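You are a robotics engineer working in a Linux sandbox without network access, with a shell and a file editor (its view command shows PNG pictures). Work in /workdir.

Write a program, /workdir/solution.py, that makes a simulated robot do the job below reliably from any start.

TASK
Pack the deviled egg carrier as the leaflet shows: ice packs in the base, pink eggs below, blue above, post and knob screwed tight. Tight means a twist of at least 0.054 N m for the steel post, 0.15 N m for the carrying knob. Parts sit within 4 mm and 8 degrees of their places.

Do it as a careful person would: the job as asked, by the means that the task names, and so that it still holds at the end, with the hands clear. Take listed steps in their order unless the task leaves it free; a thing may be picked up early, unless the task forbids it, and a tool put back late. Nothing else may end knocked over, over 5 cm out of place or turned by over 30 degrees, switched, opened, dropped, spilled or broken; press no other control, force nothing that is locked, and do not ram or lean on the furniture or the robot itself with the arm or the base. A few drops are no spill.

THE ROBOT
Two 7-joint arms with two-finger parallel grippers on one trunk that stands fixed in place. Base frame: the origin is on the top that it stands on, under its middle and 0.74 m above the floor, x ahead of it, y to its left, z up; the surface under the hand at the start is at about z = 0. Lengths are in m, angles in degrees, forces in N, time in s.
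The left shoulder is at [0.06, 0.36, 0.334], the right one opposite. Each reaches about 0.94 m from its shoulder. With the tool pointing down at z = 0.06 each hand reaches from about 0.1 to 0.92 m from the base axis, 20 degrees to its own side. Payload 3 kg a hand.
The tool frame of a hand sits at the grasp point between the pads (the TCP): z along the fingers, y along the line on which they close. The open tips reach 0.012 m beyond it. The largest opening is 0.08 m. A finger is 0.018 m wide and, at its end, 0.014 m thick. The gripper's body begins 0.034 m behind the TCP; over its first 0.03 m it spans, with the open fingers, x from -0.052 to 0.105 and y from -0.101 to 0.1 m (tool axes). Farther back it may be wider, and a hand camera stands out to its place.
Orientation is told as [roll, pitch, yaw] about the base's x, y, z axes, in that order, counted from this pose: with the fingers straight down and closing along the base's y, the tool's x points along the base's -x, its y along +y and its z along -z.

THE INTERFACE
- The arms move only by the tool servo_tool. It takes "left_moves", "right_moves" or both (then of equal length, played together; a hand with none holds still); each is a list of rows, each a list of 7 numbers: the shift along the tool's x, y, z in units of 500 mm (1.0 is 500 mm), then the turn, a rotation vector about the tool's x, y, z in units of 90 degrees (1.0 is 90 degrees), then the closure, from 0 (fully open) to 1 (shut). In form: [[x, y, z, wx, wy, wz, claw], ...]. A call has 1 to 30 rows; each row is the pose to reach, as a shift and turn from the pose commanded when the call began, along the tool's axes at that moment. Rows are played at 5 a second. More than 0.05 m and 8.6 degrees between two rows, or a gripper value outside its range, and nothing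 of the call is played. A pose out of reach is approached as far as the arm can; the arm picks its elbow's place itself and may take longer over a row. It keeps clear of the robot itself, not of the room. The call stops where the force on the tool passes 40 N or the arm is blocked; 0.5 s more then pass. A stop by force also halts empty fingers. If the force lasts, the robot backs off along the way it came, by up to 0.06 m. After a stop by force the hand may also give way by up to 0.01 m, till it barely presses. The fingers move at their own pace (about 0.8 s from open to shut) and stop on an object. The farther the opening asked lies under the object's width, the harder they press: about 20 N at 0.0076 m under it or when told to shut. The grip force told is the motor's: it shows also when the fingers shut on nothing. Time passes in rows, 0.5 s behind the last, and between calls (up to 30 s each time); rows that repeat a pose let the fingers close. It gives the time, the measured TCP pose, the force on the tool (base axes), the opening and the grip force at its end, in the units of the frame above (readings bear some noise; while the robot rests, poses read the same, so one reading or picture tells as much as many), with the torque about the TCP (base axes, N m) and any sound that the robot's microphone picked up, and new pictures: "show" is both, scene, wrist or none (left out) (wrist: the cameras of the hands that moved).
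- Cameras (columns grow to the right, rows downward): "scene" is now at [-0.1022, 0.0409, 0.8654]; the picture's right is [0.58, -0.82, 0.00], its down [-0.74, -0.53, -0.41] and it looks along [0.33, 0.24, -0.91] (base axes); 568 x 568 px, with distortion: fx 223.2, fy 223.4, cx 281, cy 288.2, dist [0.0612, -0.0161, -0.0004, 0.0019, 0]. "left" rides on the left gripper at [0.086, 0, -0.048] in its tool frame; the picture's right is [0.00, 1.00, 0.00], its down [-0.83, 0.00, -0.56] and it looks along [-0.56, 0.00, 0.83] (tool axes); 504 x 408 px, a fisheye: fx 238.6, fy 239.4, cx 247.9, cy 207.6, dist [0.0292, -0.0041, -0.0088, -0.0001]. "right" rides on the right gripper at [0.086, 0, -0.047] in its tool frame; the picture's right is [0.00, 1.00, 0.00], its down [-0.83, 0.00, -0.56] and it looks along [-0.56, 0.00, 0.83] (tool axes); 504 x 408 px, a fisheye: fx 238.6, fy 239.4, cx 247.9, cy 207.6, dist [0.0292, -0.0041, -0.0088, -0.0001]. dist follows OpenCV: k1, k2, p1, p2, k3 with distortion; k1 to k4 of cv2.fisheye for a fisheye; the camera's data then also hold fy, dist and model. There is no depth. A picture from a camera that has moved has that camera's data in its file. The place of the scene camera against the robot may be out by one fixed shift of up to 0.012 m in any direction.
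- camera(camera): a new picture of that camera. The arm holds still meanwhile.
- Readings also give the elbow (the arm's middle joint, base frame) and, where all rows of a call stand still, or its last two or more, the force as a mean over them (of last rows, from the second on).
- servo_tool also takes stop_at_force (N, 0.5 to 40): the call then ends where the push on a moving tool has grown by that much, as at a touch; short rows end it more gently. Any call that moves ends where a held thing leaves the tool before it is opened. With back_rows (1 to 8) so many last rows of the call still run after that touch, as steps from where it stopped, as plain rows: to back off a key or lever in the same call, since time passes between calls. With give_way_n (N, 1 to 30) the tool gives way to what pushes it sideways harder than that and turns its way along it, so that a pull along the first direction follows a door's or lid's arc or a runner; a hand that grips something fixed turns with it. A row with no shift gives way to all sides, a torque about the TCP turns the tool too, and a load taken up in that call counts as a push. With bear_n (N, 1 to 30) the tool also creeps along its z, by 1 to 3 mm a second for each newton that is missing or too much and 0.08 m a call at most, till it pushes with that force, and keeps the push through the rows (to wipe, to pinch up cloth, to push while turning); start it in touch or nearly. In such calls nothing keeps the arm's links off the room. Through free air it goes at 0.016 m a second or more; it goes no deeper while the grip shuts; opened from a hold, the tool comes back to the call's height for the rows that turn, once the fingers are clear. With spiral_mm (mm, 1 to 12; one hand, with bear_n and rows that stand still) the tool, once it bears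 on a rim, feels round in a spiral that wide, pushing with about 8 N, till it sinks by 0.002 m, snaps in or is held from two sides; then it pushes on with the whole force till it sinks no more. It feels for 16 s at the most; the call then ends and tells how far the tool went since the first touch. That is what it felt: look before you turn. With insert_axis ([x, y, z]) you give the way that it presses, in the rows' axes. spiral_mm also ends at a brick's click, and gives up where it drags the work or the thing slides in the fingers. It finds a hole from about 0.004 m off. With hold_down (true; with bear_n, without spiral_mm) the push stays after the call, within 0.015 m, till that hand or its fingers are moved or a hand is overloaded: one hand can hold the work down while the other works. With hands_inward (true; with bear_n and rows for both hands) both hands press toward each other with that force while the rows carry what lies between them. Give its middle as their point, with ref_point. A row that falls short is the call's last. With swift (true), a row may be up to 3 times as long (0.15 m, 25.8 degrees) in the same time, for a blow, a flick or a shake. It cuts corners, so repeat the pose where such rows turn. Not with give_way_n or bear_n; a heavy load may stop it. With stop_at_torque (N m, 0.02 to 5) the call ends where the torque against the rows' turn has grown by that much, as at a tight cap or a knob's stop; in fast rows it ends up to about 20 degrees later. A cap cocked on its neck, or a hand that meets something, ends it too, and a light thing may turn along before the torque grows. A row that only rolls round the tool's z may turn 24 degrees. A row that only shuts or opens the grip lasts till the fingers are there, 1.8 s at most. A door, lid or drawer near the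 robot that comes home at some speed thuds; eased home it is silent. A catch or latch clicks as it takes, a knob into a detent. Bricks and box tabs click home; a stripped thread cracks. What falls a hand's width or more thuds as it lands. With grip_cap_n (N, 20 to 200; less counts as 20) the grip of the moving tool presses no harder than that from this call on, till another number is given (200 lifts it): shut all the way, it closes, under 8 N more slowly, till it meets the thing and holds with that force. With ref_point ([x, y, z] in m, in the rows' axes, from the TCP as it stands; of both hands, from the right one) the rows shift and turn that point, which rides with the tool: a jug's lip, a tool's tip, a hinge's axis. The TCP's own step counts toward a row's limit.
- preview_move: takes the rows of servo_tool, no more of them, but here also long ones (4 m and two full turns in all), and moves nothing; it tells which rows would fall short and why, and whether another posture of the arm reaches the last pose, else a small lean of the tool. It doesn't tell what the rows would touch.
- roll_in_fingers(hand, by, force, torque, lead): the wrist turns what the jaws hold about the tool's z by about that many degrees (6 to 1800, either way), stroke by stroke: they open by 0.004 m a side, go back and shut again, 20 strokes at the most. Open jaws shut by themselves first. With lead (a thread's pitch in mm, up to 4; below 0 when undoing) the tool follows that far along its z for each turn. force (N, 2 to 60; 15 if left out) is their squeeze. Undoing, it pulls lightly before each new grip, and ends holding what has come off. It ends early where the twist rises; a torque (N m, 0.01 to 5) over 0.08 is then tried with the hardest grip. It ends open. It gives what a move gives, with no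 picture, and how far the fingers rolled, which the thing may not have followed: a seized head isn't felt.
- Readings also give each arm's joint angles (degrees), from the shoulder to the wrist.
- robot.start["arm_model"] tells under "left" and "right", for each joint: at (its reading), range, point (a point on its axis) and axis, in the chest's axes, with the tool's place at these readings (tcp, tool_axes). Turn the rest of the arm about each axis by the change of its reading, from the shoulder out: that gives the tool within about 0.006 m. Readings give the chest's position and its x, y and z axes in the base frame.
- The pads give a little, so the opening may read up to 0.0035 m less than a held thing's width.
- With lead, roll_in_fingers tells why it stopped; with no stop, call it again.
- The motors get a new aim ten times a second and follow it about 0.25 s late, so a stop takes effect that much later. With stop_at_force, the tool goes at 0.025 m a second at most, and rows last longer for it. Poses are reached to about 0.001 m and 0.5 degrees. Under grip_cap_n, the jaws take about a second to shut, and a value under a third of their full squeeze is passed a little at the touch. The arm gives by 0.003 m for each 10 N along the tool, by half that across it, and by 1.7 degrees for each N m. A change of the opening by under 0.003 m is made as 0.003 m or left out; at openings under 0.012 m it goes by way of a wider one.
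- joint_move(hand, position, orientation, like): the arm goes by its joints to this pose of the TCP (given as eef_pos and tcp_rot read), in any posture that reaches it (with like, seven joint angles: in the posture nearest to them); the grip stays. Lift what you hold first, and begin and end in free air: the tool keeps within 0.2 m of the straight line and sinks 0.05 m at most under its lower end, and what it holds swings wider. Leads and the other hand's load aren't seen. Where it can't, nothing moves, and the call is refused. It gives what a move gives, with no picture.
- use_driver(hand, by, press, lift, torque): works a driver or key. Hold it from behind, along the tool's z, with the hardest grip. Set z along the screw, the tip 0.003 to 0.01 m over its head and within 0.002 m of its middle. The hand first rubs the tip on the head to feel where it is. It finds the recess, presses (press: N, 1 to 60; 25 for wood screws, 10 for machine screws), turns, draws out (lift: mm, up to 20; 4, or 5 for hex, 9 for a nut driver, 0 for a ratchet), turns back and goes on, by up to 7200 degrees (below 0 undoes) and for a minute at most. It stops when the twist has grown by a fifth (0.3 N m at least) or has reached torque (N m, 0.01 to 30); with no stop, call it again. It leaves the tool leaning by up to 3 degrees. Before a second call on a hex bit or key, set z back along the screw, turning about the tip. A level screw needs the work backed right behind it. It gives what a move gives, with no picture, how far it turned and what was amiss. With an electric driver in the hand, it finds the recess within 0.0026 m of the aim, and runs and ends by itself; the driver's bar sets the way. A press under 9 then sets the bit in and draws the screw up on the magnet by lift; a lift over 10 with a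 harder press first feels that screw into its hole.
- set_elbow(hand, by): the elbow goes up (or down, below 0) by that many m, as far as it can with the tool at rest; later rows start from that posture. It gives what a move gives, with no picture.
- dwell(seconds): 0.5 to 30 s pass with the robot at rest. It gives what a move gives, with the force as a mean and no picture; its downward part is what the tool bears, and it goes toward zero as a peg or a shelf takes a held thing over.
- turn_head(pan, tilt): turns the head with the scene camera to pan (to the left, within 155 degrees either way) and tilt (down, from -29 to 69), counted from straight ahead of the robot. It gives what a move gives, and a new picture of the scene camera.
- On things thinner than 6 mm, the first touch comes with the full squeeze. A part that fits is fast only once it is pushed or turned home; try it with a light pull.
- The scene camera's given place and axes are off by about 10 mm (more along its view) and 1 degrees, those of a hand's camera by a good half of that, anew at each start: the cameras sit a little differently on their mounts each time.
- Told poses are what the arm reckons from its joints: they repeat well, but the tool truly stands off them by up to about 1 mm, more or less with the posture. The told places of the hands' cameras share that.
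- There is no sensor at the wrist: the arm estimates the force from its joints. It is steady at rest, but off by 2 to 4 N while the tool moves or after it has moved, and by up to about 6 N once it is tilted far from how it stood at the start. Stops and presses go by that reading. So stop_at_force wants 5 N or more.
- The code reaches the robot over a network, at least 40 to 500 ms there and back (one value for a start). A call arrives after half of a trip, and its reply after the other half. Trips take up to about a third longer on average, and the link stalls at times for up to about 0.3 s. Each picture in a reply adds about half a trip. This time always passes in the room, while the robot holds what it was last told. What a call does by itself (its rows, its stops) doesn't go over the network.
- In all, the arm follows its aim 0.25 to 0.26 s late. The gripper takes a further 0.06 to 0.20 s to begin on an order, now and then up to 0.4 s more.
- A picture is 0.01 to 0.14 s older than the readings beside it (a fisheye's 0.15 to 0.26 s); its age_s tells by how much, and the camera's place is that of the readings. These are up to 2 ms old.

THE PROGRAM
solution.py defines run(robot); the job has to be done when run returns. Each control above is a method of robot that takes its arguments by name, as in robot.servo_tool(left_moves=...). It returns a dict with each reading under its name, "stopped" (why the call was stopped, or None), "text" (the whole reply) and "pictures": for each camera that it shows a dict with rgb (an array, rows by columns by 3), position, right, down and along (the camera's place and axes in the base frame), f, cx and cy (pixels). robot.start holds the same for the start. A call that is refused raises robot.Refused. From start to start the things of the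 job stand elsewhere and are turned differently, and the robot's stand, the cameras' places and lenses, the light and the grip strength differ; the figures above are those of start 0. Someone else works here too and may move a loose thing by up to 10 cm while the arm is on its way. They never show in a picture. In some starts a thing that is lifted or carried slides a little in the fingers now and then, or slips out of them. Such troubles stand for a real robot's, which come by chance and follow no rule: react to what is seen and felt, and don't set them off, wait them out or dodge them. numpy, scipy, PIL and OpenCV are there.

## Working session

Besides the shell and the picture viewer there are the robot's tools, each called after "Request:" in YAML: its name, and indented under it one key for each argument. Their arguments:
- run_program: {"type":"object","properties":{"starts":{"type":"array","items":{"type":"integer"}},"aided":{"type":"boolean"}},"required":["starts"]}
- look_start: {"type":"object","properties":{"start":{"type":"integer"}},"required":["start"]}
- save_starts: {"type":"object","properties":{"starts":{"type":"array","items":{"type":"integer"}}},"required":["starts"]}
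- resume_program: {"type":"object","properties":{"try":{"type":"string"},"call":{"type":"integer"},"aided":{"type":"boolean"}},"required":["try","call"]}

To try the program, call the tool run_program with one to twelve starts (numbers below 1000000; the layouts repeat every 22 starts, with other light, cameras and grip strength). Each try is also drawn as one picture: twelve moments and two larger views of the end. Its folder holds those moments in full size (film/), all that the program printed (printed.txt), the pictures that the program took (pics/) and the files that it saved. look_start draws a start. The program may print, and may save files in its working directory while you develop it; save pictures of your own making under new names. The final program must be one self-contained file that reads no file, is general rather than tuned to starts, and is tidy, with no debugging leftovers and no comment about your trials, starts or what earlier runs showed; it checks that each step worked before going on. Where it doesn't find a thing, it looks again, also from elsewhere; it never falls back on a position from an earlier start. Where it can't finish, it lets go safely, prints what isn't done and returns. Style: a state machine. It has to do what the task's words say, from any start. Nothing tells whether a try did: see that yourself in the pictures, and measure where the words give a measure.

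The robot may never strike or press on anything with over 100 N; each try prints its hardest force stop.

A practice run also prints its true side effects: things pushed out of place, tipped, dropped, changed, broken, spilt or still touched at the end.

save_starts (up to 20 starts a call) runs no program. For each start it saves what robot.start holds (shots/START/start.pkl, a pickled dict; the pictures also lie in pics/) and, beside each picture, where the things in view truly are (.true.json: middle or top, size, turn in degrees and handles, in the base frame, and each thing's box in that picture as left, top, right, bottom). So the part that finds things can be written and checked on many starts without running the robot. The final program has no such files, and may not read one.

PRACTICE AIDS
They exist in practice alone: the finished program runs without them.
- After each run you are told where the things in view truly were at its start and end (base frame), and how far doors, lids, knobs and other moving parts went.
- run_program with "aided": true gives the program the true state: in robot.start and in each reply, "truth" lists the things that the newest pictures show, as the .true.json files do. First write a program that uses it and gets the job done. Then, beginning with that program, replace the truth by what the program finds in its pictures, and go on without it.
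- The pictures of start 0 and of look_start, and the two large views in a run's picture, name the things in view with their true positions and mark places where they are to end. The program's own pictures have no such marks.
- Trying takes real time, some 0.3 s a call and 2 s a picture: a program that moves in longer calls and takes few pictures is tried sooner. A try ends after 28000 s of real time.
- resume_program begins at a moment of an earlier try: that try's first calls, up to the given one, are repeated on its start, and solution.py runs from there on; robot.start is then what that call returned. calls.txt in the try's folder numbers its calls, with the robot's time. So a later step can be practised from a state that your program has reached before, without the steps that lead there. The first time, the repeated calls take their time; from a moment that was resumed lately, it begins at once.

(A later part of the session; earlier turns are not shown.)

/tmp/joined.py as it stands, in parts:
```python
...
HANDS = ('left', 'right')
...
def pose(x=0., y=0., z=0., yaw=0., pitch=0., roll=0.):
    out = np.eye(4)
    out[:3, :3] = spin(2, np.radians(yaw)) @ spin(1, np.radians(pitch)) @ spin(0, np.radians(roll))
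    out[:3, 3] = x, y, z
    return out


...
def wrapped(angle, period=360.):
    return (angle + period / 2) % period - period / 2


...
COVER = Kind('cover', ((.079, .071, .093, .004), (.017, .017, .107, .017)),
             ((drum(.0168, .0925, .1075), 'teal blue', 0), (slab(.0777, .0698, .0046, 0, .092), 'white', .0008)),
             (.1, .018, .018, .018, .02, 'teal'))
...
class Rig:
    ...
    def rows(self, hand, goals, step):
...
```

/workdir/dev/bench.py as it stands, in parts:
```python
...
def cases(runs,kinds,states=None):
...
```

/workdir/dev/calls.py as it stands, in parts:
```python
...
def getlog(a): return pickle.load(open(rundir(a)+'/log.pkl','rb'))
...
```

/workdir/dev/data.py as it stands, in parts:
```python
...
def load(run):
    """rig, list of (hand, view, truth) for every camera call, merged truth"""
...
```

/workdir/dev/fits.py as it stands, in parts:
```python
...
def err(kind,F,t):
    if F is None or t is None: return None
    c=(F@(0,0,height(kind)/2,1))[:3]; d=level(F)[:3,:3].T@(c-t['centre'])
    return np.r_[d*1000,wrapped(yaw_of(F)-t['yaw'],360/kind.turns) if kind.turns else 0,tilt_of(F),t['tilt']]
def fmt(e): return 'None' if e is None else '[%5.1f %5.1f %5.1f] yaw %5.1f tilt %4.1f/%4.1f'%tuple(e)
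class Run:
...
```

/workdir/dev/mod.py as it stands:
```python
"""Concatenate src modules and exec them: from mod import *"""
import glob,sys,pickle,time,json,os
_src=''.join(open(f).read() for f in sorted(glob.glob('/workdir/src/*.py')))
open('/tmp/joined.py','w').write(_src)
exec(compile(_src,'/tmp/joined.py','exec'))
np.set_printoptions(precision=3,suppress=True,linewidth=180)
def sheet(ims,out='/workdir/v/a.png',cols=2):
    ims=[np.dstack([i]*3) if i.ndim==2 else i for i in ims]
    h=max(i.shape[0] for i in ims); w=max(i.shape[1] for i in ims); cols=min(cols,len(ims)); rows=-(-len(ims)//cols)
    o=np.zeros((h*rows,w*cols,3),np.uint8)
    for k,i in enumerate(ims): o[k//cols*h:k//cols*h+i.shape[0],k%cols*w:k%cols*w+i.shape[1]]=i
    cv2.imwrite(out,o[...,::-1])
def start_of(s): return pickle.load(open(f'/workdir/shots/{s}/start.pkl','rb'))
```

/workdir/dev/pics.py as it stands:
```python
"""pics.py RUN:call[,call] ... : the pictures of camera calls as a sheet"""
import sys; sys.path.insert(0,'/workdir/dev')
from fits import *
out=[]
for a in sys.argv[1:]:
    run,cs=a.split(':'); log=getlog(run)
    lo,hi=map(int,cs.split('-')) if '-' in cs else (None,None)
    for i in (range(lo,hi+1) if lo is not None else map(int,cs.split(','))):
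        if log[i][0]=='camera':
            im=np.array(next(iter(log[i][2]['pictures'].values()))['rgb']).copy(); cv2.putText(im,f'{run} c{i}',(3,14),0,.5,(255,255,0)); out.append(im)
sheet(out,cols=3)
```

```bash
cd /workdir; export OMP_NUM_THREADS=1; cat > dev/yaws.py <<'E'
"""yaws.py RUN a b: true poses of the carrier's parts at each picture, against the base"""
import sys; sys.path.insert(0,'/workdir/dev')
from fits import *
log=getlog(sys.argv[1]); last=None
for i in range(int(sys.argv[2]),min(int(sys.argv[3])+1,len(log))):
    n,k,r=log[i]
    if n!='camera' or isinstance(r,str): continue
    T=r.get('truth') or []; b=[t for t in T if 'base' in t['name']]
    if b: last=b[0]
    if not last: continue
    b=last; R=pose(yaw=b['yaw'])[:2,:2].T
    s=f"base {np.round(np.array(b['centre'][:2])*1000).astype(int).tolist()} {b['yaw']} | "+' '.join(f"{t['name'].split()[-1]}({','.join('%d'%round(x) for x in R@(np.array(t['centre'])-b['centre'])[:2]*1000)},{t['centre'][2]*1000:.0f},y{wrapped(t['yaw']-b['yaw'],180):.0f},t{t['tilt']})" for t in T if any(w in t['name'] for w in sys.argv[4].split(',')) and np.hypot(*(np.array(t['centre'])-b['centre'])[:2])<.15)
    print(i,s)
E
python3 dev/yaws.py 042_start3 368 406 tray,cover,post; python3 dev/calls.py 042_start3 386 402 | cut -c1-200; python3 dev/yaws.py 042_start0 480 564 tray,cover,post; python3 dev/calls.py 042_start0 511 560 | cut -c1-130 | awk 'NR<12 || NR>38'
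```

```text
369 base [411, 449] -92.0 | tray(1,1,91,y1,t0) tray(0,0,49,y0,t0) post(0,0,82,y-60,t0)
372 base [411, 449] -92.0 | tray(1,1,91,y1,t0) tray(0,0,49,y0,t0) post(0,0,82,y-60,t0)
376 base [411, 449] -92.0 | tray(1,1,91,y1,t0) tray(0,0,49,y0,t0) post(0,0,82,y-60,t0)
381 base [411, 449] -92.0 | tray(1,1,91,y1,t0) tray(0,0,49,y0,t0) post(0,0,82,y-60,t0)
389 base [411, 449] -92.0 | tray(1,1,91,y1,t0) tray(0,0,49,y0,t0) cover(-56,94,234,y2,t0) post(0,0,82,y-60,t0)
400 base [413, 448] -98.0 | tray(0,0,91,y12,t0) tray(0,0,49,y0,t0) cover(0,-1,88,y14,t0) post(0,0,82,y-60,t0)
403 base [413, 448] -98.0 | tray(0,0,91,y12,t0) tray(0,0,49,y0,t0) cover(0,-1,88,y14,t0) post(0,0,82,y-60,t0)
406 base [413, 448] -98.0 | tray(0,0,91,y12,t0) tray(0,0,49,y0,t0) cover(0,-1,88,y14,t0) post(0,0,82,y-60,t0)
386 707 joint l  p [366.3, 55.7, 185.5] [-0.2, 0.2, -72.1] F [-1.2, 2.1, -2.8] w32.4 g35.3  
387 709 joint l  p [443.0, 189.1, 226.8] [0.1, 0.3, -41.8] F [-1.4, 0.5, -0.9] w32.4 g34.9  
388 711 joint l  p [508.4, 502.2, 286.2] [0.0, 0.1, 29.0] F [-1.1, 2.0, -0.9] w32.4 g34.8  
389 cam
390 713 joint l  p [412.5, 448.4, 266.2] [0.0, 0.1, 29.0] F [-1.8, 2.9, -1.4] w32.4 g35.8  
391 714 servo l 1r [-1, 0, 0] w0  p [413.3, 448.8, 265.6] [0.1, -0.4, 29.0] F [-1.5, 1.9, -2.7] w32.4 g34.6  
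392 720 servo l 12r [1, 0, 138] w0 stop7.0 p [413.1, 448.8, 139.6] [0.0, -0.4, 28.9] F [-1.0, 1.9, 0.0] w32.4 g34.4 stopped in row 10 (left hand): the force on the tool changed by as muc 
393 721 servo l 4r [0, 0, 12] w0 stop7.0 p [413.3, 449.0, 139.7] [0.0, 0.0, 28.9] F [-4.6, -0.8, 0.4] w32.4 g34.2 stopped in row 2 (left hand): the force on the tool changed by as much 
394 727 servo l 28r [0, 0, 0] w0 bear3 inse[-0.0, -0.0, 1.0] p [413.8, 449.5, 139.8] [0.1, -0.2, 28.9] F [-0.6, 1.0, 1.1] w31.3 g31.0  
395 733 servo l 28r [1, 0, 0] w0 bear3 inse[-0.0, -0.0, 1.0] p [413.7, 447.9, 140.0] [-0.4, 0.3, 28.6] F [0.9, -3.5, -1.1] w31.3 g30.5  
396 739 servo l 28r [0, 1, 0] w0 bear3 inse[-0.0, -0.0, 1.0] p [413.9, 448.9, 139.8] [0.0, -0.5, 29.0] F [2.0, -1.4, 0.6] w31.3 g30.9  
397 741 servo l 1r [0, 0, 0] w50  p [414.0, 448.8, 140.0] [0.0, -0.5, 29.0] F [-0.5, 1.1, 1.0] w49.2 g0.0  
398 742 servo l 4r [0, 0, -30] w50  p [412.2, 450.1, 168.9] [0.0, 0.0, 29.0] F [-0.3, 1.9, 0.1] w49.2 g0.2  
399 743 joint l  p [413.6, 448.6, 215.4] [0.1, -0.5, 29.0] F [-1.8, 1.6, 0.3] w49.2 g0.0  
400 cam
401 744 servo l 1r [0, 0, 0] w70  p [413.7, 448.6, 215.3] [0.1, -0.5, 29.0] F [-1.9, 1.7, 0.5] w70.4 g0.1  
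402 747 joint l  p [359.9, 341.8, 212.1] [0.1, -10.9, 64.1] F [-2.9, 1.2, -0.6] w70.4 g0.0  
480 base [410, 450] -87.0 | tray(0,0,91,y9,t0) tray(-1,0,49,y1,t0) post(0,0,82,y-89,t0)
484 base [410, 450] -87.0 | tray(0,0,91,y9,t0) tray(-1,0,49,y1,t0) post(0,0,82,y-89,t0)
497 base [411, 451] -87.0 | tray(0,0,91,y-1,t0) tray(0,-1,49,y1,t0) post(0,0,82,y-89,t0)
501 base [411, 451] -87.0 | tray(0,0,91,y-1,t0) tray(0,-1,49,y1,t0) post(0,0,82,y-89,t0)
507 base [411, 451] -87.0 | tray(0,0,91,y-1,t0) tray(0,-1,49,y1,t0) post(0,0,82,y-89,t0)
514 base [411, 451] -87.0 | tray(0,0,91,y-1,t0) tray(0,-1,49,y1,t0) cover(56,98,234,y-7,t8) post(0,0,82,y-89,t0)
558 base [412, 450] -94.0 | tray(0,0,91,y-3,t0) tray(-1,0,49,y0,t0) cover(0,-1,77,y0,t0) post(0,0,82,y-90,t0)
561 base [412, 450] -94.0 | tray(0,0,91,y-3,t0) tray(-1,0,49,y0,t0) cover(0,-1,77,y0,t0) post(0,0,82,y-90,t0)
564 base [412, 450] -94.0 | tray(0,0,91,y-3,t0) tray(-1,0,49,y0,t0) cover(0,-1,77,y0,t0) post(0,0,82,y-90,t0)
511 931 servo l 5r [0, 0, -40] w0  p [544.1, 69.4, 145.4] [0.1, -0.4, -12.4] F [1.2, -0.1, -4.0] w32.5 g20.1  
512 932 joint l  p [543.7, 69.7, 185.1] [0.1, -0.4, -12.4] F [0.4, -1.3, -2.6] w32.5 g20.3  
513 934 joint l  p [506.6, 402.9, 286.0] [-0.2, -0.1, -26.4] F [1.1, -1.5, -3.2] w31.4 g20.0  
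514 cam
515 936 joint l  p [407.8, 451.3, 265.4] [0.0, 0.0, -26.6] F [0.2, -1.8, -1.6] w31.4 g19.9  
516 937 servo l 1r [0, 1, 0] w0  p [408.1, 451.3, 265.9] [0.0, 0.0, -26.6] F [0.0, -1.5, -2.0] w31.4 g20.2  
517 942 servo l 12r [0, 0, 138] w0 stop7.0 p [408.8, 452.0, 180.2] [0.0, 0.1, -26.6] F [0.6, 0.5, -0.2] w31.4 g20.8 stopped in row
518 943 servo l 7r [0, -1, 53] w0 stop7.0 p [409.3, 452.3, 179.2] [0.0, 0.1, -26.6] F [0.5, 0.0, -1.6] w31.4 g19.8 stopped in row 
519 944 servo l 2r [0, -1, -4] w0  p [408.5, 451.6, 183.1] [0.0, 0.0, -26.6] F [-0.4, 0.1, -3.7] w31.4 g20.2  
520 945 servo l 7r [0, 0, 55] w0 stop7.0 p [408.2, 451.5, 179.3] [0.0, 0.1, -26.6] F [-0.1, -0.3, -1.3] w31.4 g20.0 stopped in row
521 946 servo l 7r [-1, 1, 52] w0 stop7.0 p [408.3, 451.5, 178.6] [0.0, 0.1, -26.6] F [-0.2, -0.1, -3.0] w31.4 g19.9 stopped in ro
549 979 servo l 4r [-1, 0, 20] w0 stop7.0 p [408.5, 450.1, 146.4] [0.3, -0.2, -26.5] F [0.7, 0.4, -1.4] w31.4 g20.2 stopped in row
550 980 servo l 4r [0, -1, 19] w0 stop7.0 p [408.8, 450.3, 140.7] [0.0, -0.1, -26.5] F [1.8, 2.6, -2.3] w31.4 g19.8 stopped in row
551 981 servo l 4r [0, -1, 13] w0 stop7.0 p [408.7, 450.3, 140.5] [0.1, -0.3, -26.6] F [2.2, 2.0, -2.3] w31.4 g19.9 stopped in row
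552 988 servo l 28r [0, 0, 0] w0 bear3 inse[0.00523596383141958, -0.00174530444136891, 0.9999847691815925] p [408.0, 449.7, 139.6]
553 994 servo l 28r [0, 1, 0] w0 bear3 inse[0.00523596383141958, -0.00174530444136891, 0.9999847691815925] p [407.7, 449.4, 139.5]
554 1000 servo l 28r [0, 1, 0] w0 bear3 inse[0.00523596383141958, -0.00174530444136891, 0.9999847691815925] p [410.9, 450.5, 130.1
555 1002 servo l 1r [0, 0, 0] w50  p [411.3, 450.0, 130.4] [0.0, -0.4, -26.7] F [0.0, -2.1, -1.1] w49.2 g0.1  
556 1003 servo l 3r [0, 0, -30] w50  p [408.7, 451.6, 158.6] [0.0, -0.4, -26.7] F [-0.9, 0.3, -3.3] w49.2 g0.0  
557 1004 joint l  p [410.6, 449.6, 205.8] [0.0, -0.4, -26.6] F [0.5, -0.1, -1.6] w49.2 g0.1  
558 cam
559 1006 servo l 1r [0, 0, 0] w70  p [411.4, 450.1, 205.3] [0.0, -0.4, -26.7] F [0.1, -0.4, -1.8] w70.3 g0.0  
560 1008 joint l  p [302.8, 544.3, 194.9] [0.0, -18.2, -41.4] F [1.3, -1.8, 1.3] w70.3 g0.0  
```

```bash
cd /workdir; export OMP_NUM_THREADS=1; cat > /tmp/gr.py <<'E'
import sys; sys.path.insert(0,'/workdir/dev')
from fits import *
for name,w in (('clear cover',(.029,.036)),('egg tray',(.018,.0235))):
  print(name); rows=[]
  for d in sorted(glob.glob('/workdir/runs/0[234]*')):
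    if not os.path.exists(d+'/log.pkl'): continue
    L=pickle.load(open(d+'/log.pkl','rb')); T=[]; cur=None
    for i,(n,k,r) in enumerate(L):
        if isinstance(r,str): continue
        if n=='camera': T=r.get('truth') or []
        for h in HANDS:
            p=np.array(r.get(h+'_eef_pos',(9,9,9))); wd=r.get(h+'_gripper_width',1); g=r.get(h+'_grip_force',0)
            if cur and cur['h']==h:
                if g<5: rows.append(cur); cur=None
                else:
                    cur['w'].append(round(wd*1000,1))
                    if n=='camera':
                        c=[t for t in T if t['name']==name and np.linalg.norm(np.array(t['centre'])-p)<.07]
                        if c: cur['later'].append((round(wrapped(r[h+'_tcp_rot'][2]-c[0]['yaw'],180)),c[0]['tilt']))
            elif not cur and n=='servo_tool' and g>10 and w[0]<wd<w[1]:
                c=[t for t in T if t['name']==name and np.hypot(*(np.array(t['centre'])-p)[:2])<.008 and abs(t['foot_top_z'][1]-p[2])<.012 and t['foot_top_z'][0]<.01]
                if c: cur=dict(h=h,run=d[-11:],rel=round(wrapped(r[h+'_tcp_rot'][2]-c[0]['yaw'],180),1),lean=np.round(r[h+'_tcp_rot'][:2]).tolist(),w=[round(wd*1000,1)],later=[],g=g)
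  for c in sorted(rows,key=lambda c:c['rel']%90):
    print(c['run'],'rel',c['rel'],'lean',c['lean'],'g',round(c['g']),'w',[float(x) for j,x in enumerate(c['w']) if j==0 or abs(x-c['w'][j-1])>.25],c['later'])
E
python3 /tmp/gr.py | sed 's/np.float64//g' | cut -c1-130
```

```text
clear cover
/042_start3 rel -60.2 lean [0.0, 0.0] g 35 w [32.7, 32.4] []
042_start18 rel 45.3 lean [-0.0, -0.0] g 42 w [33.8] []
042_start17 rel -30.7 lean [0.0, 0.0] g 34 w [32.7] []
042_start20 rel 59.6 lean [0.0, 0.0] g 41 w [32.7] []
/042_start0 rel 60.6 lean [0.0, -0.0] g 20 w [32.5, 31.4] []
/042_start7 rel -14.7 lean [0.0, -0.0] g 32 w [32.5] []
egg tray
042_start20 rel -90.0 lean [0.0, -0.0] g 40 w [21.6] []
042_start20 rel -75.2 lean [-0.0, -0.0] g 40 w [20.8] []
/042_start3 rel -60.4 lean [-0.0, 12.0] g 35 w [20.7, 20.0] []
/042_start3 rel 30.2 lean [0.0, -12.0] g 35 w [20.7, 20.0] []
031_start18 rel 30.4 lean [-0.0, -0.0] g 42 w [20.7] []
031_start18 rel -46.8 lean [-0.0, 12.0] g 42 w [21.5] []
042_start18 rel -45.2 lean [0.0, 12.0] g 42 w [21.5] []
/042_start7 rel -45.1 lean [0.0, 0.0] g 32 w [21.6] []
031_start18 rel 45.2 lean [-0.0, 0.0] g 42 w [21.5] []
/042_start0 rel -44.7 lean [0.0, 24.0] g 20 w [21.7] []
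042_start17 rel -44.6 lean [0.0, 0.0] g 33 w [21.6] []
042_start18 rel 45.4 lean [0.0, -0.0] g 42 w [21.5] []
/031_start0 rel -42.3 lean [0.0, 24.0] g 20 w [21.7] []
/027_start7 rel -30.6 lean [0.0, -0.0] g 32 w [21.0] []
/027_start7 rel -30.2 lean [0.0, 12.0] g 31 w [20.8] []
042_start20 rel 59.8 lean [0.0, 24.0] g 40 w [20.8] []
/027_start7 rel -30.1 lean [-0.0, 12.0] g 32 w [20.8] []
/031_start2 rel 59.9 lean [-0.0, 24.0] g 23 w [21.0] []
/031_start7 rel -30.1 lean [-0.0, -0.0] g 32 w [20.8] []
/027_start7 rel -30.0 lean [0.0, 12.0] g 32 w [21.0] []
042_start17 rel -30.0 lean [0.0, 12.0] g 33 w [20.7] []
/027_start7 rel -29.8 lean [0.0, 12.0] g 32 w [20.8] []
/027_start7 rel -29.8 lean [0.0, 12.0] g 32 w [20.8] []
/042_start7 rel -29.8 lean [0.0, 12.0] g 32 w [21.0] []
/027_start7 rel -29.7 lean [-0.0, 12.0] g 32 w [20.8] []
/031_start7 rel -29.6 lean [0.0, 12.0] g 32 w [20.8] []
/031_start0 rel 72.1 lean [-0.0, -0.0] g 20 w [20.7] []
/031_start0 rel 73.0 lean [0.0, -0.0] g 20 w [20.7] []
/031_start2 rel 75.1 lean [0.0, -0.0] g 23 w [21.0] []
/042_start0 rel 75.6 lean [0.0, -0.0] g 20 w [21.1] []
/042_start3 rel 89.7 lean [0.0, -0.0] g 35 w [21.4] []
```

```bash
cd /workdir; export OMP_NUM_THREADS=1; cat > /tmp/b2.py <<'E'
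import sys; sys.path.insert(0,'/workdir/dev')
from bench import *
C=cases('042_*',['base','pack','tray','egg','post','cover','knob'],['in_hand']); seen=set(); n=0
for c in C:
    if (c['run'],c['i']) in seen: continue
    seen.add((c['run'],c['i'])); n+=1; kind=KIND[c['kind']]; g=err(kind,c['guess'],c['t'])
    if np.linalg.norm(g[:3])>2.8 or abs(g[3])>2.5 or abs(g[4]-g[5])>2.5 or kind is COVER: print(c['run'],c['i'],c['kind'][:6],'guess',fmt(g),'| out',fmt(err(kind,c['out'],c['t'])))
print(n)
E
python3 /tmp/b2.py; grep -h -B2 -A1 "slipped" runs/042*/notes.txt | cut -c1-120
```

```text
start0 514 cover guess [  3.0   5.2  -1.0] yaw   7.6 tilt  0.2/ 8.0 | out [  3.1   4.5  -2.3] yaw   7.5 tilt  0.9/ 8.0
start0 574 cover guess [ -0.4   0.7  -0.4] yaw   0.6 tilt  0.2/ 0.0 | out [  0.6   0.3  -0.7] yaw   0.0 tilt  0.4/ 0.0
start1 73 ice pa guess [ -1.3  -0.8   3.1] yaw   0.2 tilt 14.9/ 3.0 | out [ -2.3  -0.3   2.0] yaw  -1.1 tilt 14.9/ 3.0
start1 89 base guess [ -0.1  -3.5  -0.1] yaw  -0.0 tilt  0.2/ 0.0 | out [  0.1  -3.4  -0.7] yaw  -1.7 tilt  1.0/ 0.0
start13 71 ice pa guess [ -1.2   0.3   2.7] yaw   1.1 tilt 15.0/ 3.0 | out [ -1.1   0.7   1.6] yaw   0.5 tilt 15.0/ 3.0
start13 105 base guess [  0.2  -4.5  -0.5] yaw  -0.0 tilt  0.3/ 0.0 | out [  0.6  -4.4  -0.2] yaw  -0.4 tilt  0.3/ 0.0
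start17 59 ice pa guess [ -0.4  -0.4   2.4] yaw   0.7 tilt 14.9/ 3.0 | out [ -0.4   0.9   0.0] yaw  -0.7 tilt 15.0/ 3.0
start17 75 ice pa guess [  0.6  -0.2   3.0] yaw  -0.4 tilt 15.0/ 3.0 | out [  0.6  -0.4  -1.8] yaw   0.1 tilt 15.0/ 3.0
start17 442 blue e guess [  1.0   0.7   3.5] yaw  -0.8 tilt  0.3/ 1.0 | out [  1.8   0.5   0.4] yaw  -0.8 tilt  3.0/ 1.0
start17 492 blue e guess [ -0.7   1.3  -0.1] yaw  -0.6 tilt  0.2/ 4.0 | out [ -1.0   1.3  -3.3] yaw  -0.6 tilt  2.0/ 4.0
start17 529 cover guess [ -0.2   0.2   0.7] yaw   0.2 tilt  0.4/ 0.0 | out [  0.9   0.4   1.0] yaw   0.2 tilt  2.0/ 0.0
start18 55 ice pa guess [  0.6  -0.2   2.7] yaw  -0.9 tilt 14.8/ 3.0 | out [  0.9  -0.7  -0.6] yaw  -0.9 tilt 14.8/ 3.0
start18 71 ice pa guess [ -0.5   0.8   2.1] yaw  -1.5 tilt 15.0/ 3.0 | out [ -0.4   0.4   1.0] yaw  -0.7 tilt 15.0/ 3.0
start18 368 cover guess [ -1.0   0.7  -1.0] yaw   0.2 tilt  0.2/ 0.0 | out [ -1.1  -0.2  -0.1] yaw  -0.0 tilt  1.2/ 0.0
start2 77 ice pa guess [ -0.5  -1.1   2.9] yaw   0.9 tilt  0.1/12.0 | out [ -1.4  -1.2  -1.5] yaw   1.1 tilt  3.0/12.0
start20 72 ice pa guess [  2.4  -0.5   3.3] yaw   1.3 tilt 15.1/ 4.0 | out [  0.5  -0.4  -0.8] yaw   1.4 tilt 15.2/ 4.0
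start20 405 cover guess [  0.4   0.2  -0.9] yaw  -0.3 tilt  0.1/ 0.0 | out [  0.3  -0.3  -2.1] yaw  -0.0 tilt  0.1/ 0.0
start3 70 ice pa guess [ -1.0  -0.2   3.6] yaw  -0.4 tilt 14.9/ 2.0 | out [ -0.5  -0.8  -0.4] yaw   0.5 tilt 15.0/ 2.0
start3 199 pink e guess [ -0.2   0.9  -0.4] yaw   1.5 tilt  0.2/ 6.0 | out [  0.1   2.0  -4.5] yaw   1.4 tilt  2.9/ 6.0
start3 268 tray guess [  2.3   1.1   0.1] yaw  -8.0 tilt  0.2/ 6.0 | out [ -0.3   0.6  -1.3] yaw  -0.9 tilt  5.6/ 6.0
start3 286 tray guess [ -0.9   0.2   0.2] yaw  -6.8 tilt  0.1/ 0.0 | out [ -0.9  -0.2  -0.3] yaw  -0.9 tilt  0.6/ 0.0
start3 389 cover guess [ -0.2   1.3  -0.8] yaw  -1.0 tilt  0.1/ 0.0 | out [  0.7  -0.4   0.4] yaw  -0.7 tilt  0.4/ 0.0
start3 415 cover guess [ -1.6   0.1   0.5] yaw  -1.1 tilt  0.1/ 1.0 | out [ -1.5  -0.0   0.2] yaw  -1.3 tilt  0.3/ 1.0
start7 71 ice pa guess [ -1.3   0.6   1.7] yaw  -1.4 tilt 15.0/ 3.0 | out [ -0.8   0.3  -1.4] yaw  -0.3 tilt 15.1/ 3.0
start7 88 pink e guess [ -0.4  -1.1  -1.1] yaw  -1.8 tilt  0.2/ 3.0 | out [  0.5  -1.6  -1.6] yaw  -1.5 tilt  0.2/ 3.0
start7 410 blue e guess [ -0.3   0.2   0.7] yaw   2.7 tilt  0.1/ 0.0 | out [ -1.3   0.4  -0.5] yaw   2.6 tilt  0.3/ 0.0
start7 493 cover guess [  0.2   0.7  -0.9] yaw  -0.1 tilt  0.2/ 0.0 | out [  0.0   0.8  -0.8] yaw  -0.8 tilt  1.9/ 0.0
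116
 398   754 s  blue egg is in place
 398   754 s  PLAN left blue egg at [0.143 0.465 0.   ] lean 55 width 0.053 cost 4.5 to [0.145 0.72 ]
 414   777 s  trouble in take: the blue egg has slipped out of the fingers
 441   817 s  PLAN left blue egg at [0.141 0.468 0.   ] lean 55 width 0.053 cost 6.5 to [0.145 0.72 ]
--
 196   321 s  pink egg is in place
 196   321 s  PLAN left pink egg at [0.348 0.428 0.   ] lean 15 width 0.041 cost 1.9 
 213   344 s  trouble in take: the pink egg has slipped out of the fingers
 243   390 s  PLAN right pink egg at [0.348 0.428 0.   ] lean 15 width 0.054 cost 3.1 
```

```bash
cd /workdir; export OMP_NUM_THREADS=1; head -12 runs/042_start8/notes.txt | cut -c1-130; python3 dev/calls.py 042_start8 61 72 | cut -c1-200; python3 dev/pics.py 042_start8:61-112
```

```text
  41    70 s  PLAN right ice pack at [ 0.392  0.109 -0.   ] lean 0 width 0.029 cost 0.5 
  59   103 s     off by [-0.8 -0.7 -0.8] mm, turned 0.0, tilted 0.8 True
  59   103 s     off by [-0.8 -0.7 -0.8] mm, turned 0.0, tilted 0.8 True
  59   103 s  ice pack is in place
  59   103 s  PLAN right ice pack at [ 0.487  0.102 -0.   ] lean 12 width 0.029 cost 1.8 
  65   111 s  trouble in take: the fingers did not close on the ice pack
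  96   157 s  PLAN right ice pack at [ 0.496  0.103 -0.   ] lean 12 width 0.029 cost 2.6 
 103   172 s  trouble in take: the fingers did not close on the ice pack
 133   218 s  PLAN right ice pack at [ 0.506  0.104 -0.   ] lean 20 width 0.029 cost 3.8 
 139   236 s  trouble in take: the fingers did not close on the ice pack
 169   282 s  PLAN right ice pack at [ 0.519  0.106 -0.   ] lean 20 width 0.029 cost 3.3 
 175   296 s  trouble in take: the fingers did not close on the ice pack
61 106 joint r  p [469.3, 73.4, 98.2] [-11.8, -0.1, 95.7] F [-1.7, -0.4, -1.5] w45.2 g0.1  
62 cam
63 107 joint r  p [477.2, 75.8, 58.6] [-11.9, -0.1, 95.7] F [-1.8, -0.3, -0.3] w45.2 g0.1  
64 109 servo r 5r [1, 0, 35] w45 stop7.0 p [483.4, 75.4, 28.3] [-11.9, -0.1, 95.7] F [-1.3, 0.1, -0.4] w45.2 g0.1 stopped in row 5 (right hand): the force on the tool changed by as muc 
65 111 servo r 1r [0, 0, 0] w0  p [484.2, 75.4, 31.9] [-12.1, -0.2, 95.7] F [-1.6, 0.3, 5.8] w0.0 g23.9  
66 112 servo r 1r [0, 0, 0] w10  p [484.2, 75.3, 32.1] [-12.1, -0.2, 95.7] F [-1.5, -0.9, -0.6] w9.9 g0.1  
67 114 servo r 3r [0, 0, -40] w10 stop14.0 p [474.8, 73.5, 67.8] [-12.1, 0.2, 95.7] F [-0.1, -0.6, -2.0] w9.9 g0.0  
68 115 joint r  p [474.8, 74.0, 157.5] [-12.1, 0.2, 95.7] F [0.3, -0.6, -1.6] w9.9 g0.0  
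69 117 joint r  p [605.1, -244.4, 391.0] [-4.6, -1.8, 45.6] F [-1.0, 0.5, -0.2] w9.9 g0.1  
70 119 joint r  p [419.5, -500.1, 600.2] [0.0, -0.2, 0.0] F [-1.3, -0.6, -1.3] w9.9 g0.1  
71 122 joint l  p [177.5, 408.2, 324.7] [-0.1, 32.1, 29.5] F [0.2, 2.0, 3.1] w80.1 g0.1  
72 cam
```

```bash
cd /workdir; sed -n 1,110p src/a_arm.py | grep -v "^$" | sed -n 20,100p; grep -n "HAND_BALLS\|def finger_balls" -A7 src/a_arm.py | sed -n 1,36p
```

```text
def spin(axis, radians):
    """Rotation matrices about one coordinate axis, for any array of angles."""
    cos, sin = np.cos(radians), np.sin(radians)
    a, b = (axis + 1) % 3, (axis + 2) % 3
    out = np.zeros(np.shape(radians) + (3, 3))
    out[..., axis, axis] = 1
    out[..., a, a] = out[..., b, b] = cos
    out[..., a, b], out[..., b, a] = -sin, sin
    return out
def pose(x=0., y=0., z=0., yaw=0., pitch=0., roll=0.):
    out = np.eye(4)
    out[:3, :3] = spin(2, np.radians(yaw)) @ spin(1, np.radians(pitch)) @ spin(0, np.radians(roll))
    out[:3, 3] = x, y, z
    return out
SAME = np.eye(4)
HALF_TURN = pose(yaw=180)
DOWN = np.diag([-1., 1., -1., 1.])
def shifted(frame, by):
    out = frame.copy()
    out[..., :3, 3] += by
    return out
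def carried(frame, points):
    return points @ np.swapaxes(frame[..., :3, :3], -1, -2) + frame[..., None, :3, 3]
def yaw_of(frame):
    return float(np.degrees(np.arctan2(frame[1, 0], frame[0, 0])))
def tilt_of(frame):
    return float(np.degrees(np.arccos(min(1., abs(frame[2, 2])))))
def wrapped(angle, period=360.):
    return (angle + period / 2) % period - period / 2
def apart(a, b):
    return float(np.hypot(*(a[:2, 3] - b[:2, 3])))
def turn_between(a, b):
    return float(np.degrees(Rotation.from_matrix(a[:3, :3].T @ b[:3, :3]).magnitude()))
def between(a, b, shares):
    """Poses on the straight way from a to b."""
    shares = np.asarray(shares, float)[:, None]
    turn = Rotation.from_matrix(a[:3, :3].T @ b[:3, :3]).as_rotvec()
    out = np.tile(np.eye(4), (len(shares), 1, 1))
    out[:, :3, :3] = a[:3, :3] @ Rotation.from_rotvec(shares * turn).as_matrix()
    out[:, :3, 3] = a[:3, 3] + shares * (b[:3, 3] - a[:3, 3])
    return out
# ---------------------------------------------------------------------------------------------------------------------
# The arms: kinematics and shape
# ---------------------------------------------------------------------------------------------------------------------
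SHOULDER = {'left': np.array([.06, .36, .334]), 'right': np.array([.06, -.36, .334])}
JOINT_SIGN = {'left': np.array([-1., 1, -1, 1, -1, 1, -1]), 'right': np.ones(7)}
JOINT_LOW = np.array([-164., -99, -164, 6, -164, -33, -209])
JOINT_HIGH = np.array([164., 99, 164, 174, 164, 179, 119])
JOINT_SPARE = np.array([10., 6, 10, 3, 5, 4, 14])
LINK = np.array([[0, 0, 0], [0, 0, 0], [0, 0, .316], [.0825, 0, 0], [-.0825, 0, .384], [0, 0, 0], [-.088, 0, 0]])
TOOL_LENGTH = .207
def link_frames(hand, joints):
    """Frames of the seven links and of the tool, for any array of postures."""
    angles = np.radians(np.asarray(joints, float) * JOINT_SIGN[hand])
    frames = np.zeros(angles.shape[:-1] + (8, 4, 4))
    frames[..., 3, 3] = 1
    axes, place = np.eye(3), SHOULDER[hand]
    for j in range(7):
        place = place + axes @ LINK[j]
        axes = axes @ spin(1 if j % 2 else 2, angles[..., j])
172:HAND_BALLS = np.vstack([
173-    balls((-.009, -.09, -.047), (-.009, .09, -.047), 13, .012), balls((.009, -.09, -.047), (.009, .09, -.047), 13, .012),
174-    balls((0, -.073, -.072), (0, .073, -.072), 7, .031), balls((0, -.073, -.098), (0, .073, -.098), 5, .031),
175-    balls((-.04, -.007, -.056), (-.04, .007, -.056), 2, .013), balls((-.035, 0, -.075), (.05, 0, -.09), 4, .02),
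176-    balls((.085, 0, -.062), (.097, 0, -.068), 2, .017), balls((.075, 0, -.085), (.095, 0, -.085), 2, .018),
177-    balls((0, 0, -.135), (0, 0, -.135), 1, .046), balls((0, -.072, -.135), (0, .072, -.135), 5, .026)])
178-TRUNK_BALLS = np.vstack([balls((0, 0, .1), (-.1, 0, .87), 16, .035), balls((-.1, 0, .88), (-.1, 0, .88), 1, .07)]
179-                        + [balls((.06, y, .06), (.06, y, .12), 2, .075) for y in (-.36, .36)]
--
183:def finger_balls(opening):
184-    one = np.vstack([balls((-.003, .007, .005), (.003, .007, .005), 2, .0072),
185-                     balls((-.003, .007, -.005), (.003, .007, -.005), 2, .0072),
186-                     balls((0, .011, -.014), (0, .017, -.026), 2, .0105)]) + (0, opening / 2, 0, 0)
187-    return np.vstack([one, one * (1, -1, 1, 1)])
188-
189-
190-def placed_balls(frame, shape):
--
203:    return np.vstack([arm_balls(hand, frames), placed_balls(frames[7], np.vstack([HAND_BALLS, finger_balls(.08)]))])
204-
205-
206-def ball_gap(these, those):
207-    """For each set of moving balls, the least gap to one set of fixed balls."""
208-    gaps = (cdist(these[..., :3].reshape(-1, 3), those[:, :3]) - those[:, 3]).min(1).reshape(these.shape[:-1])
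209-    return (gaps - these[..., 3]).min(-1)
```

View /workdir/v/a.png

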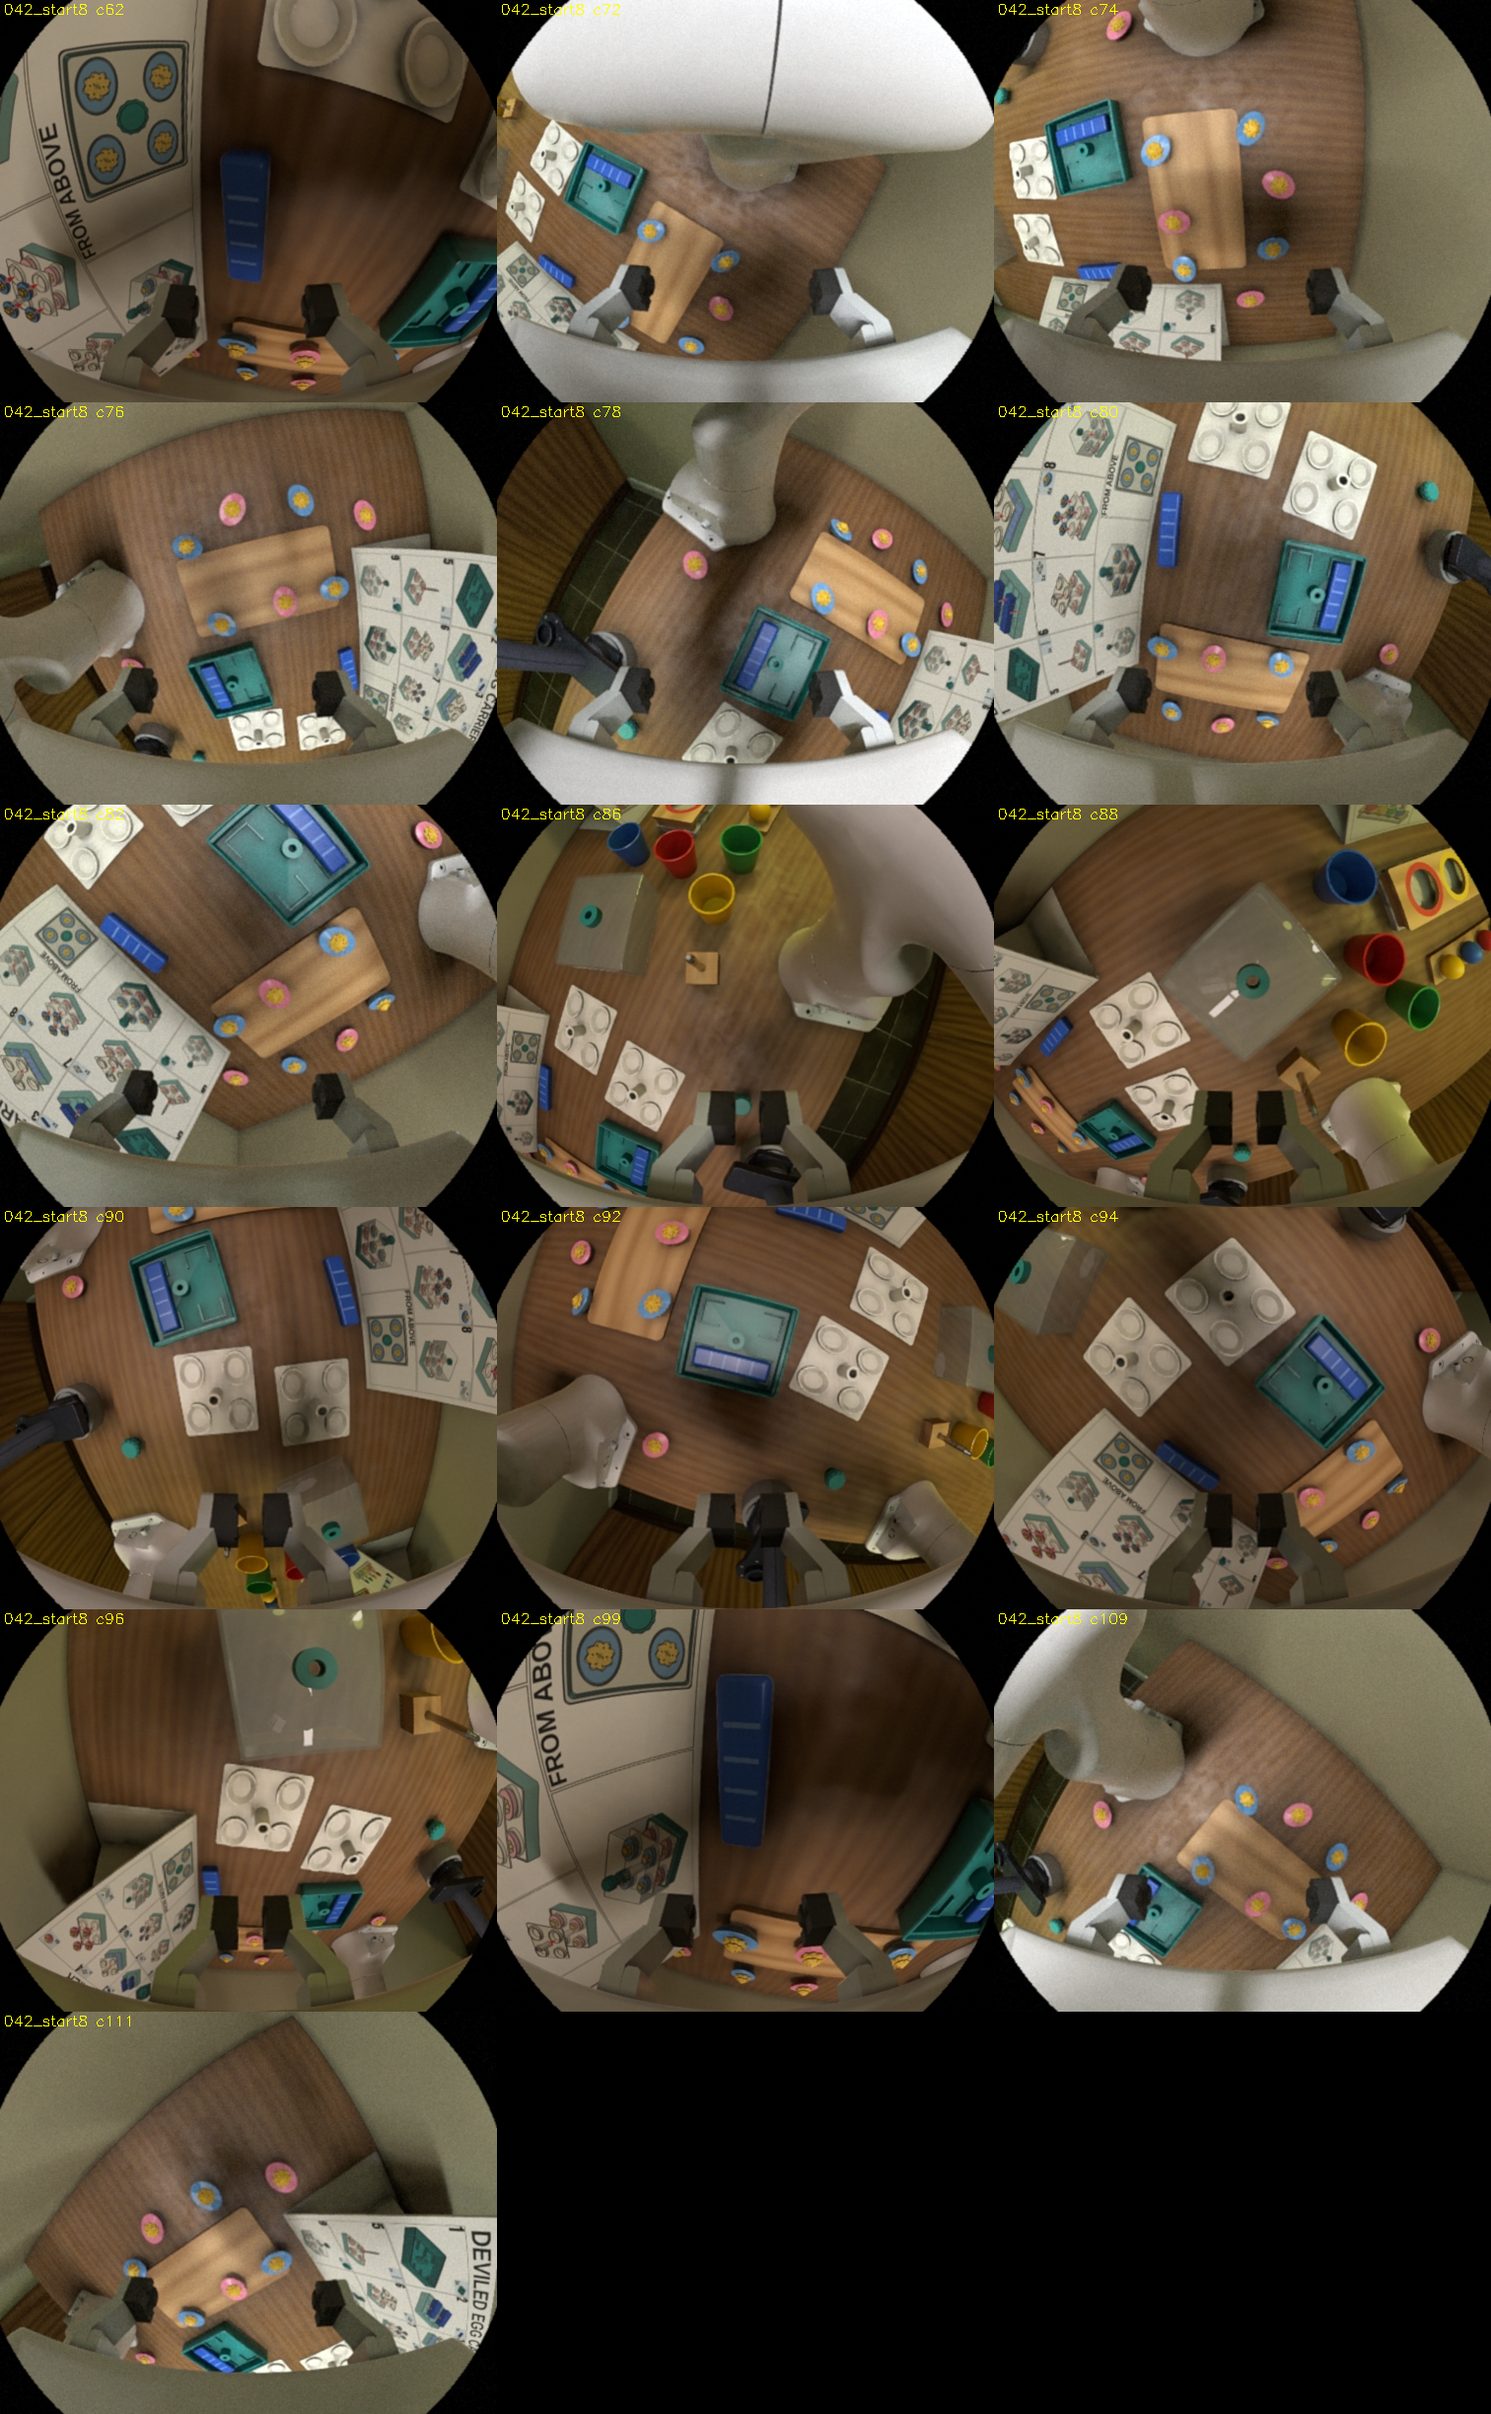

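```bash
cd /workdir; export OMP_NUM_THREADS=1; python3 - <<'E'
import sys; sys.path.insert(0,'/workdir/dev')
from fits import *
R=Run('042_start8')
for i in (62,72,100):
    print(i,[t for t in R.log[i][2].get('truth') or [] if 'ice' in t['name'] and t['centre'][0]>.45])
s=R.dev['marks'][1][1]; print(s['walls'],np.round(s['stands'],3))
E
```

```text
62 [{'name': 'ice pack', 'centre': [0.487, 0.101, 0.01], 'size': [0.114, 0.03, 0.02], 'yaw': -84.0, 'tilt': 0, 'foot_top_z': [0.0, 0.02]}]
72 [{'name': 'ice pack', 'centre': [0.495, 0.103, 0.01], 'size': [0.114, 0.03, 0.02], 'yaw': -83.0, 'tilt': 0, 'foot_top_z': [0.0, 0.02]}]
100 [{'name': 'ice pack', 'centre': [0.495, 0.103, 0.01], 'size': [0.114, 0.03, 0.02], 'yaw': -83.0, 'tilt': 0, 'foot_top_z': [0.0, 0.02]}]
[0.72, 0.6120000000000011] [[ 0.619 -0.801  0.     0.101  0.218  0.     0.141  1.4  ]
 [ 0.622  0.147  0.     0.098  0.218  0.     0.137  1.4  ]]
```

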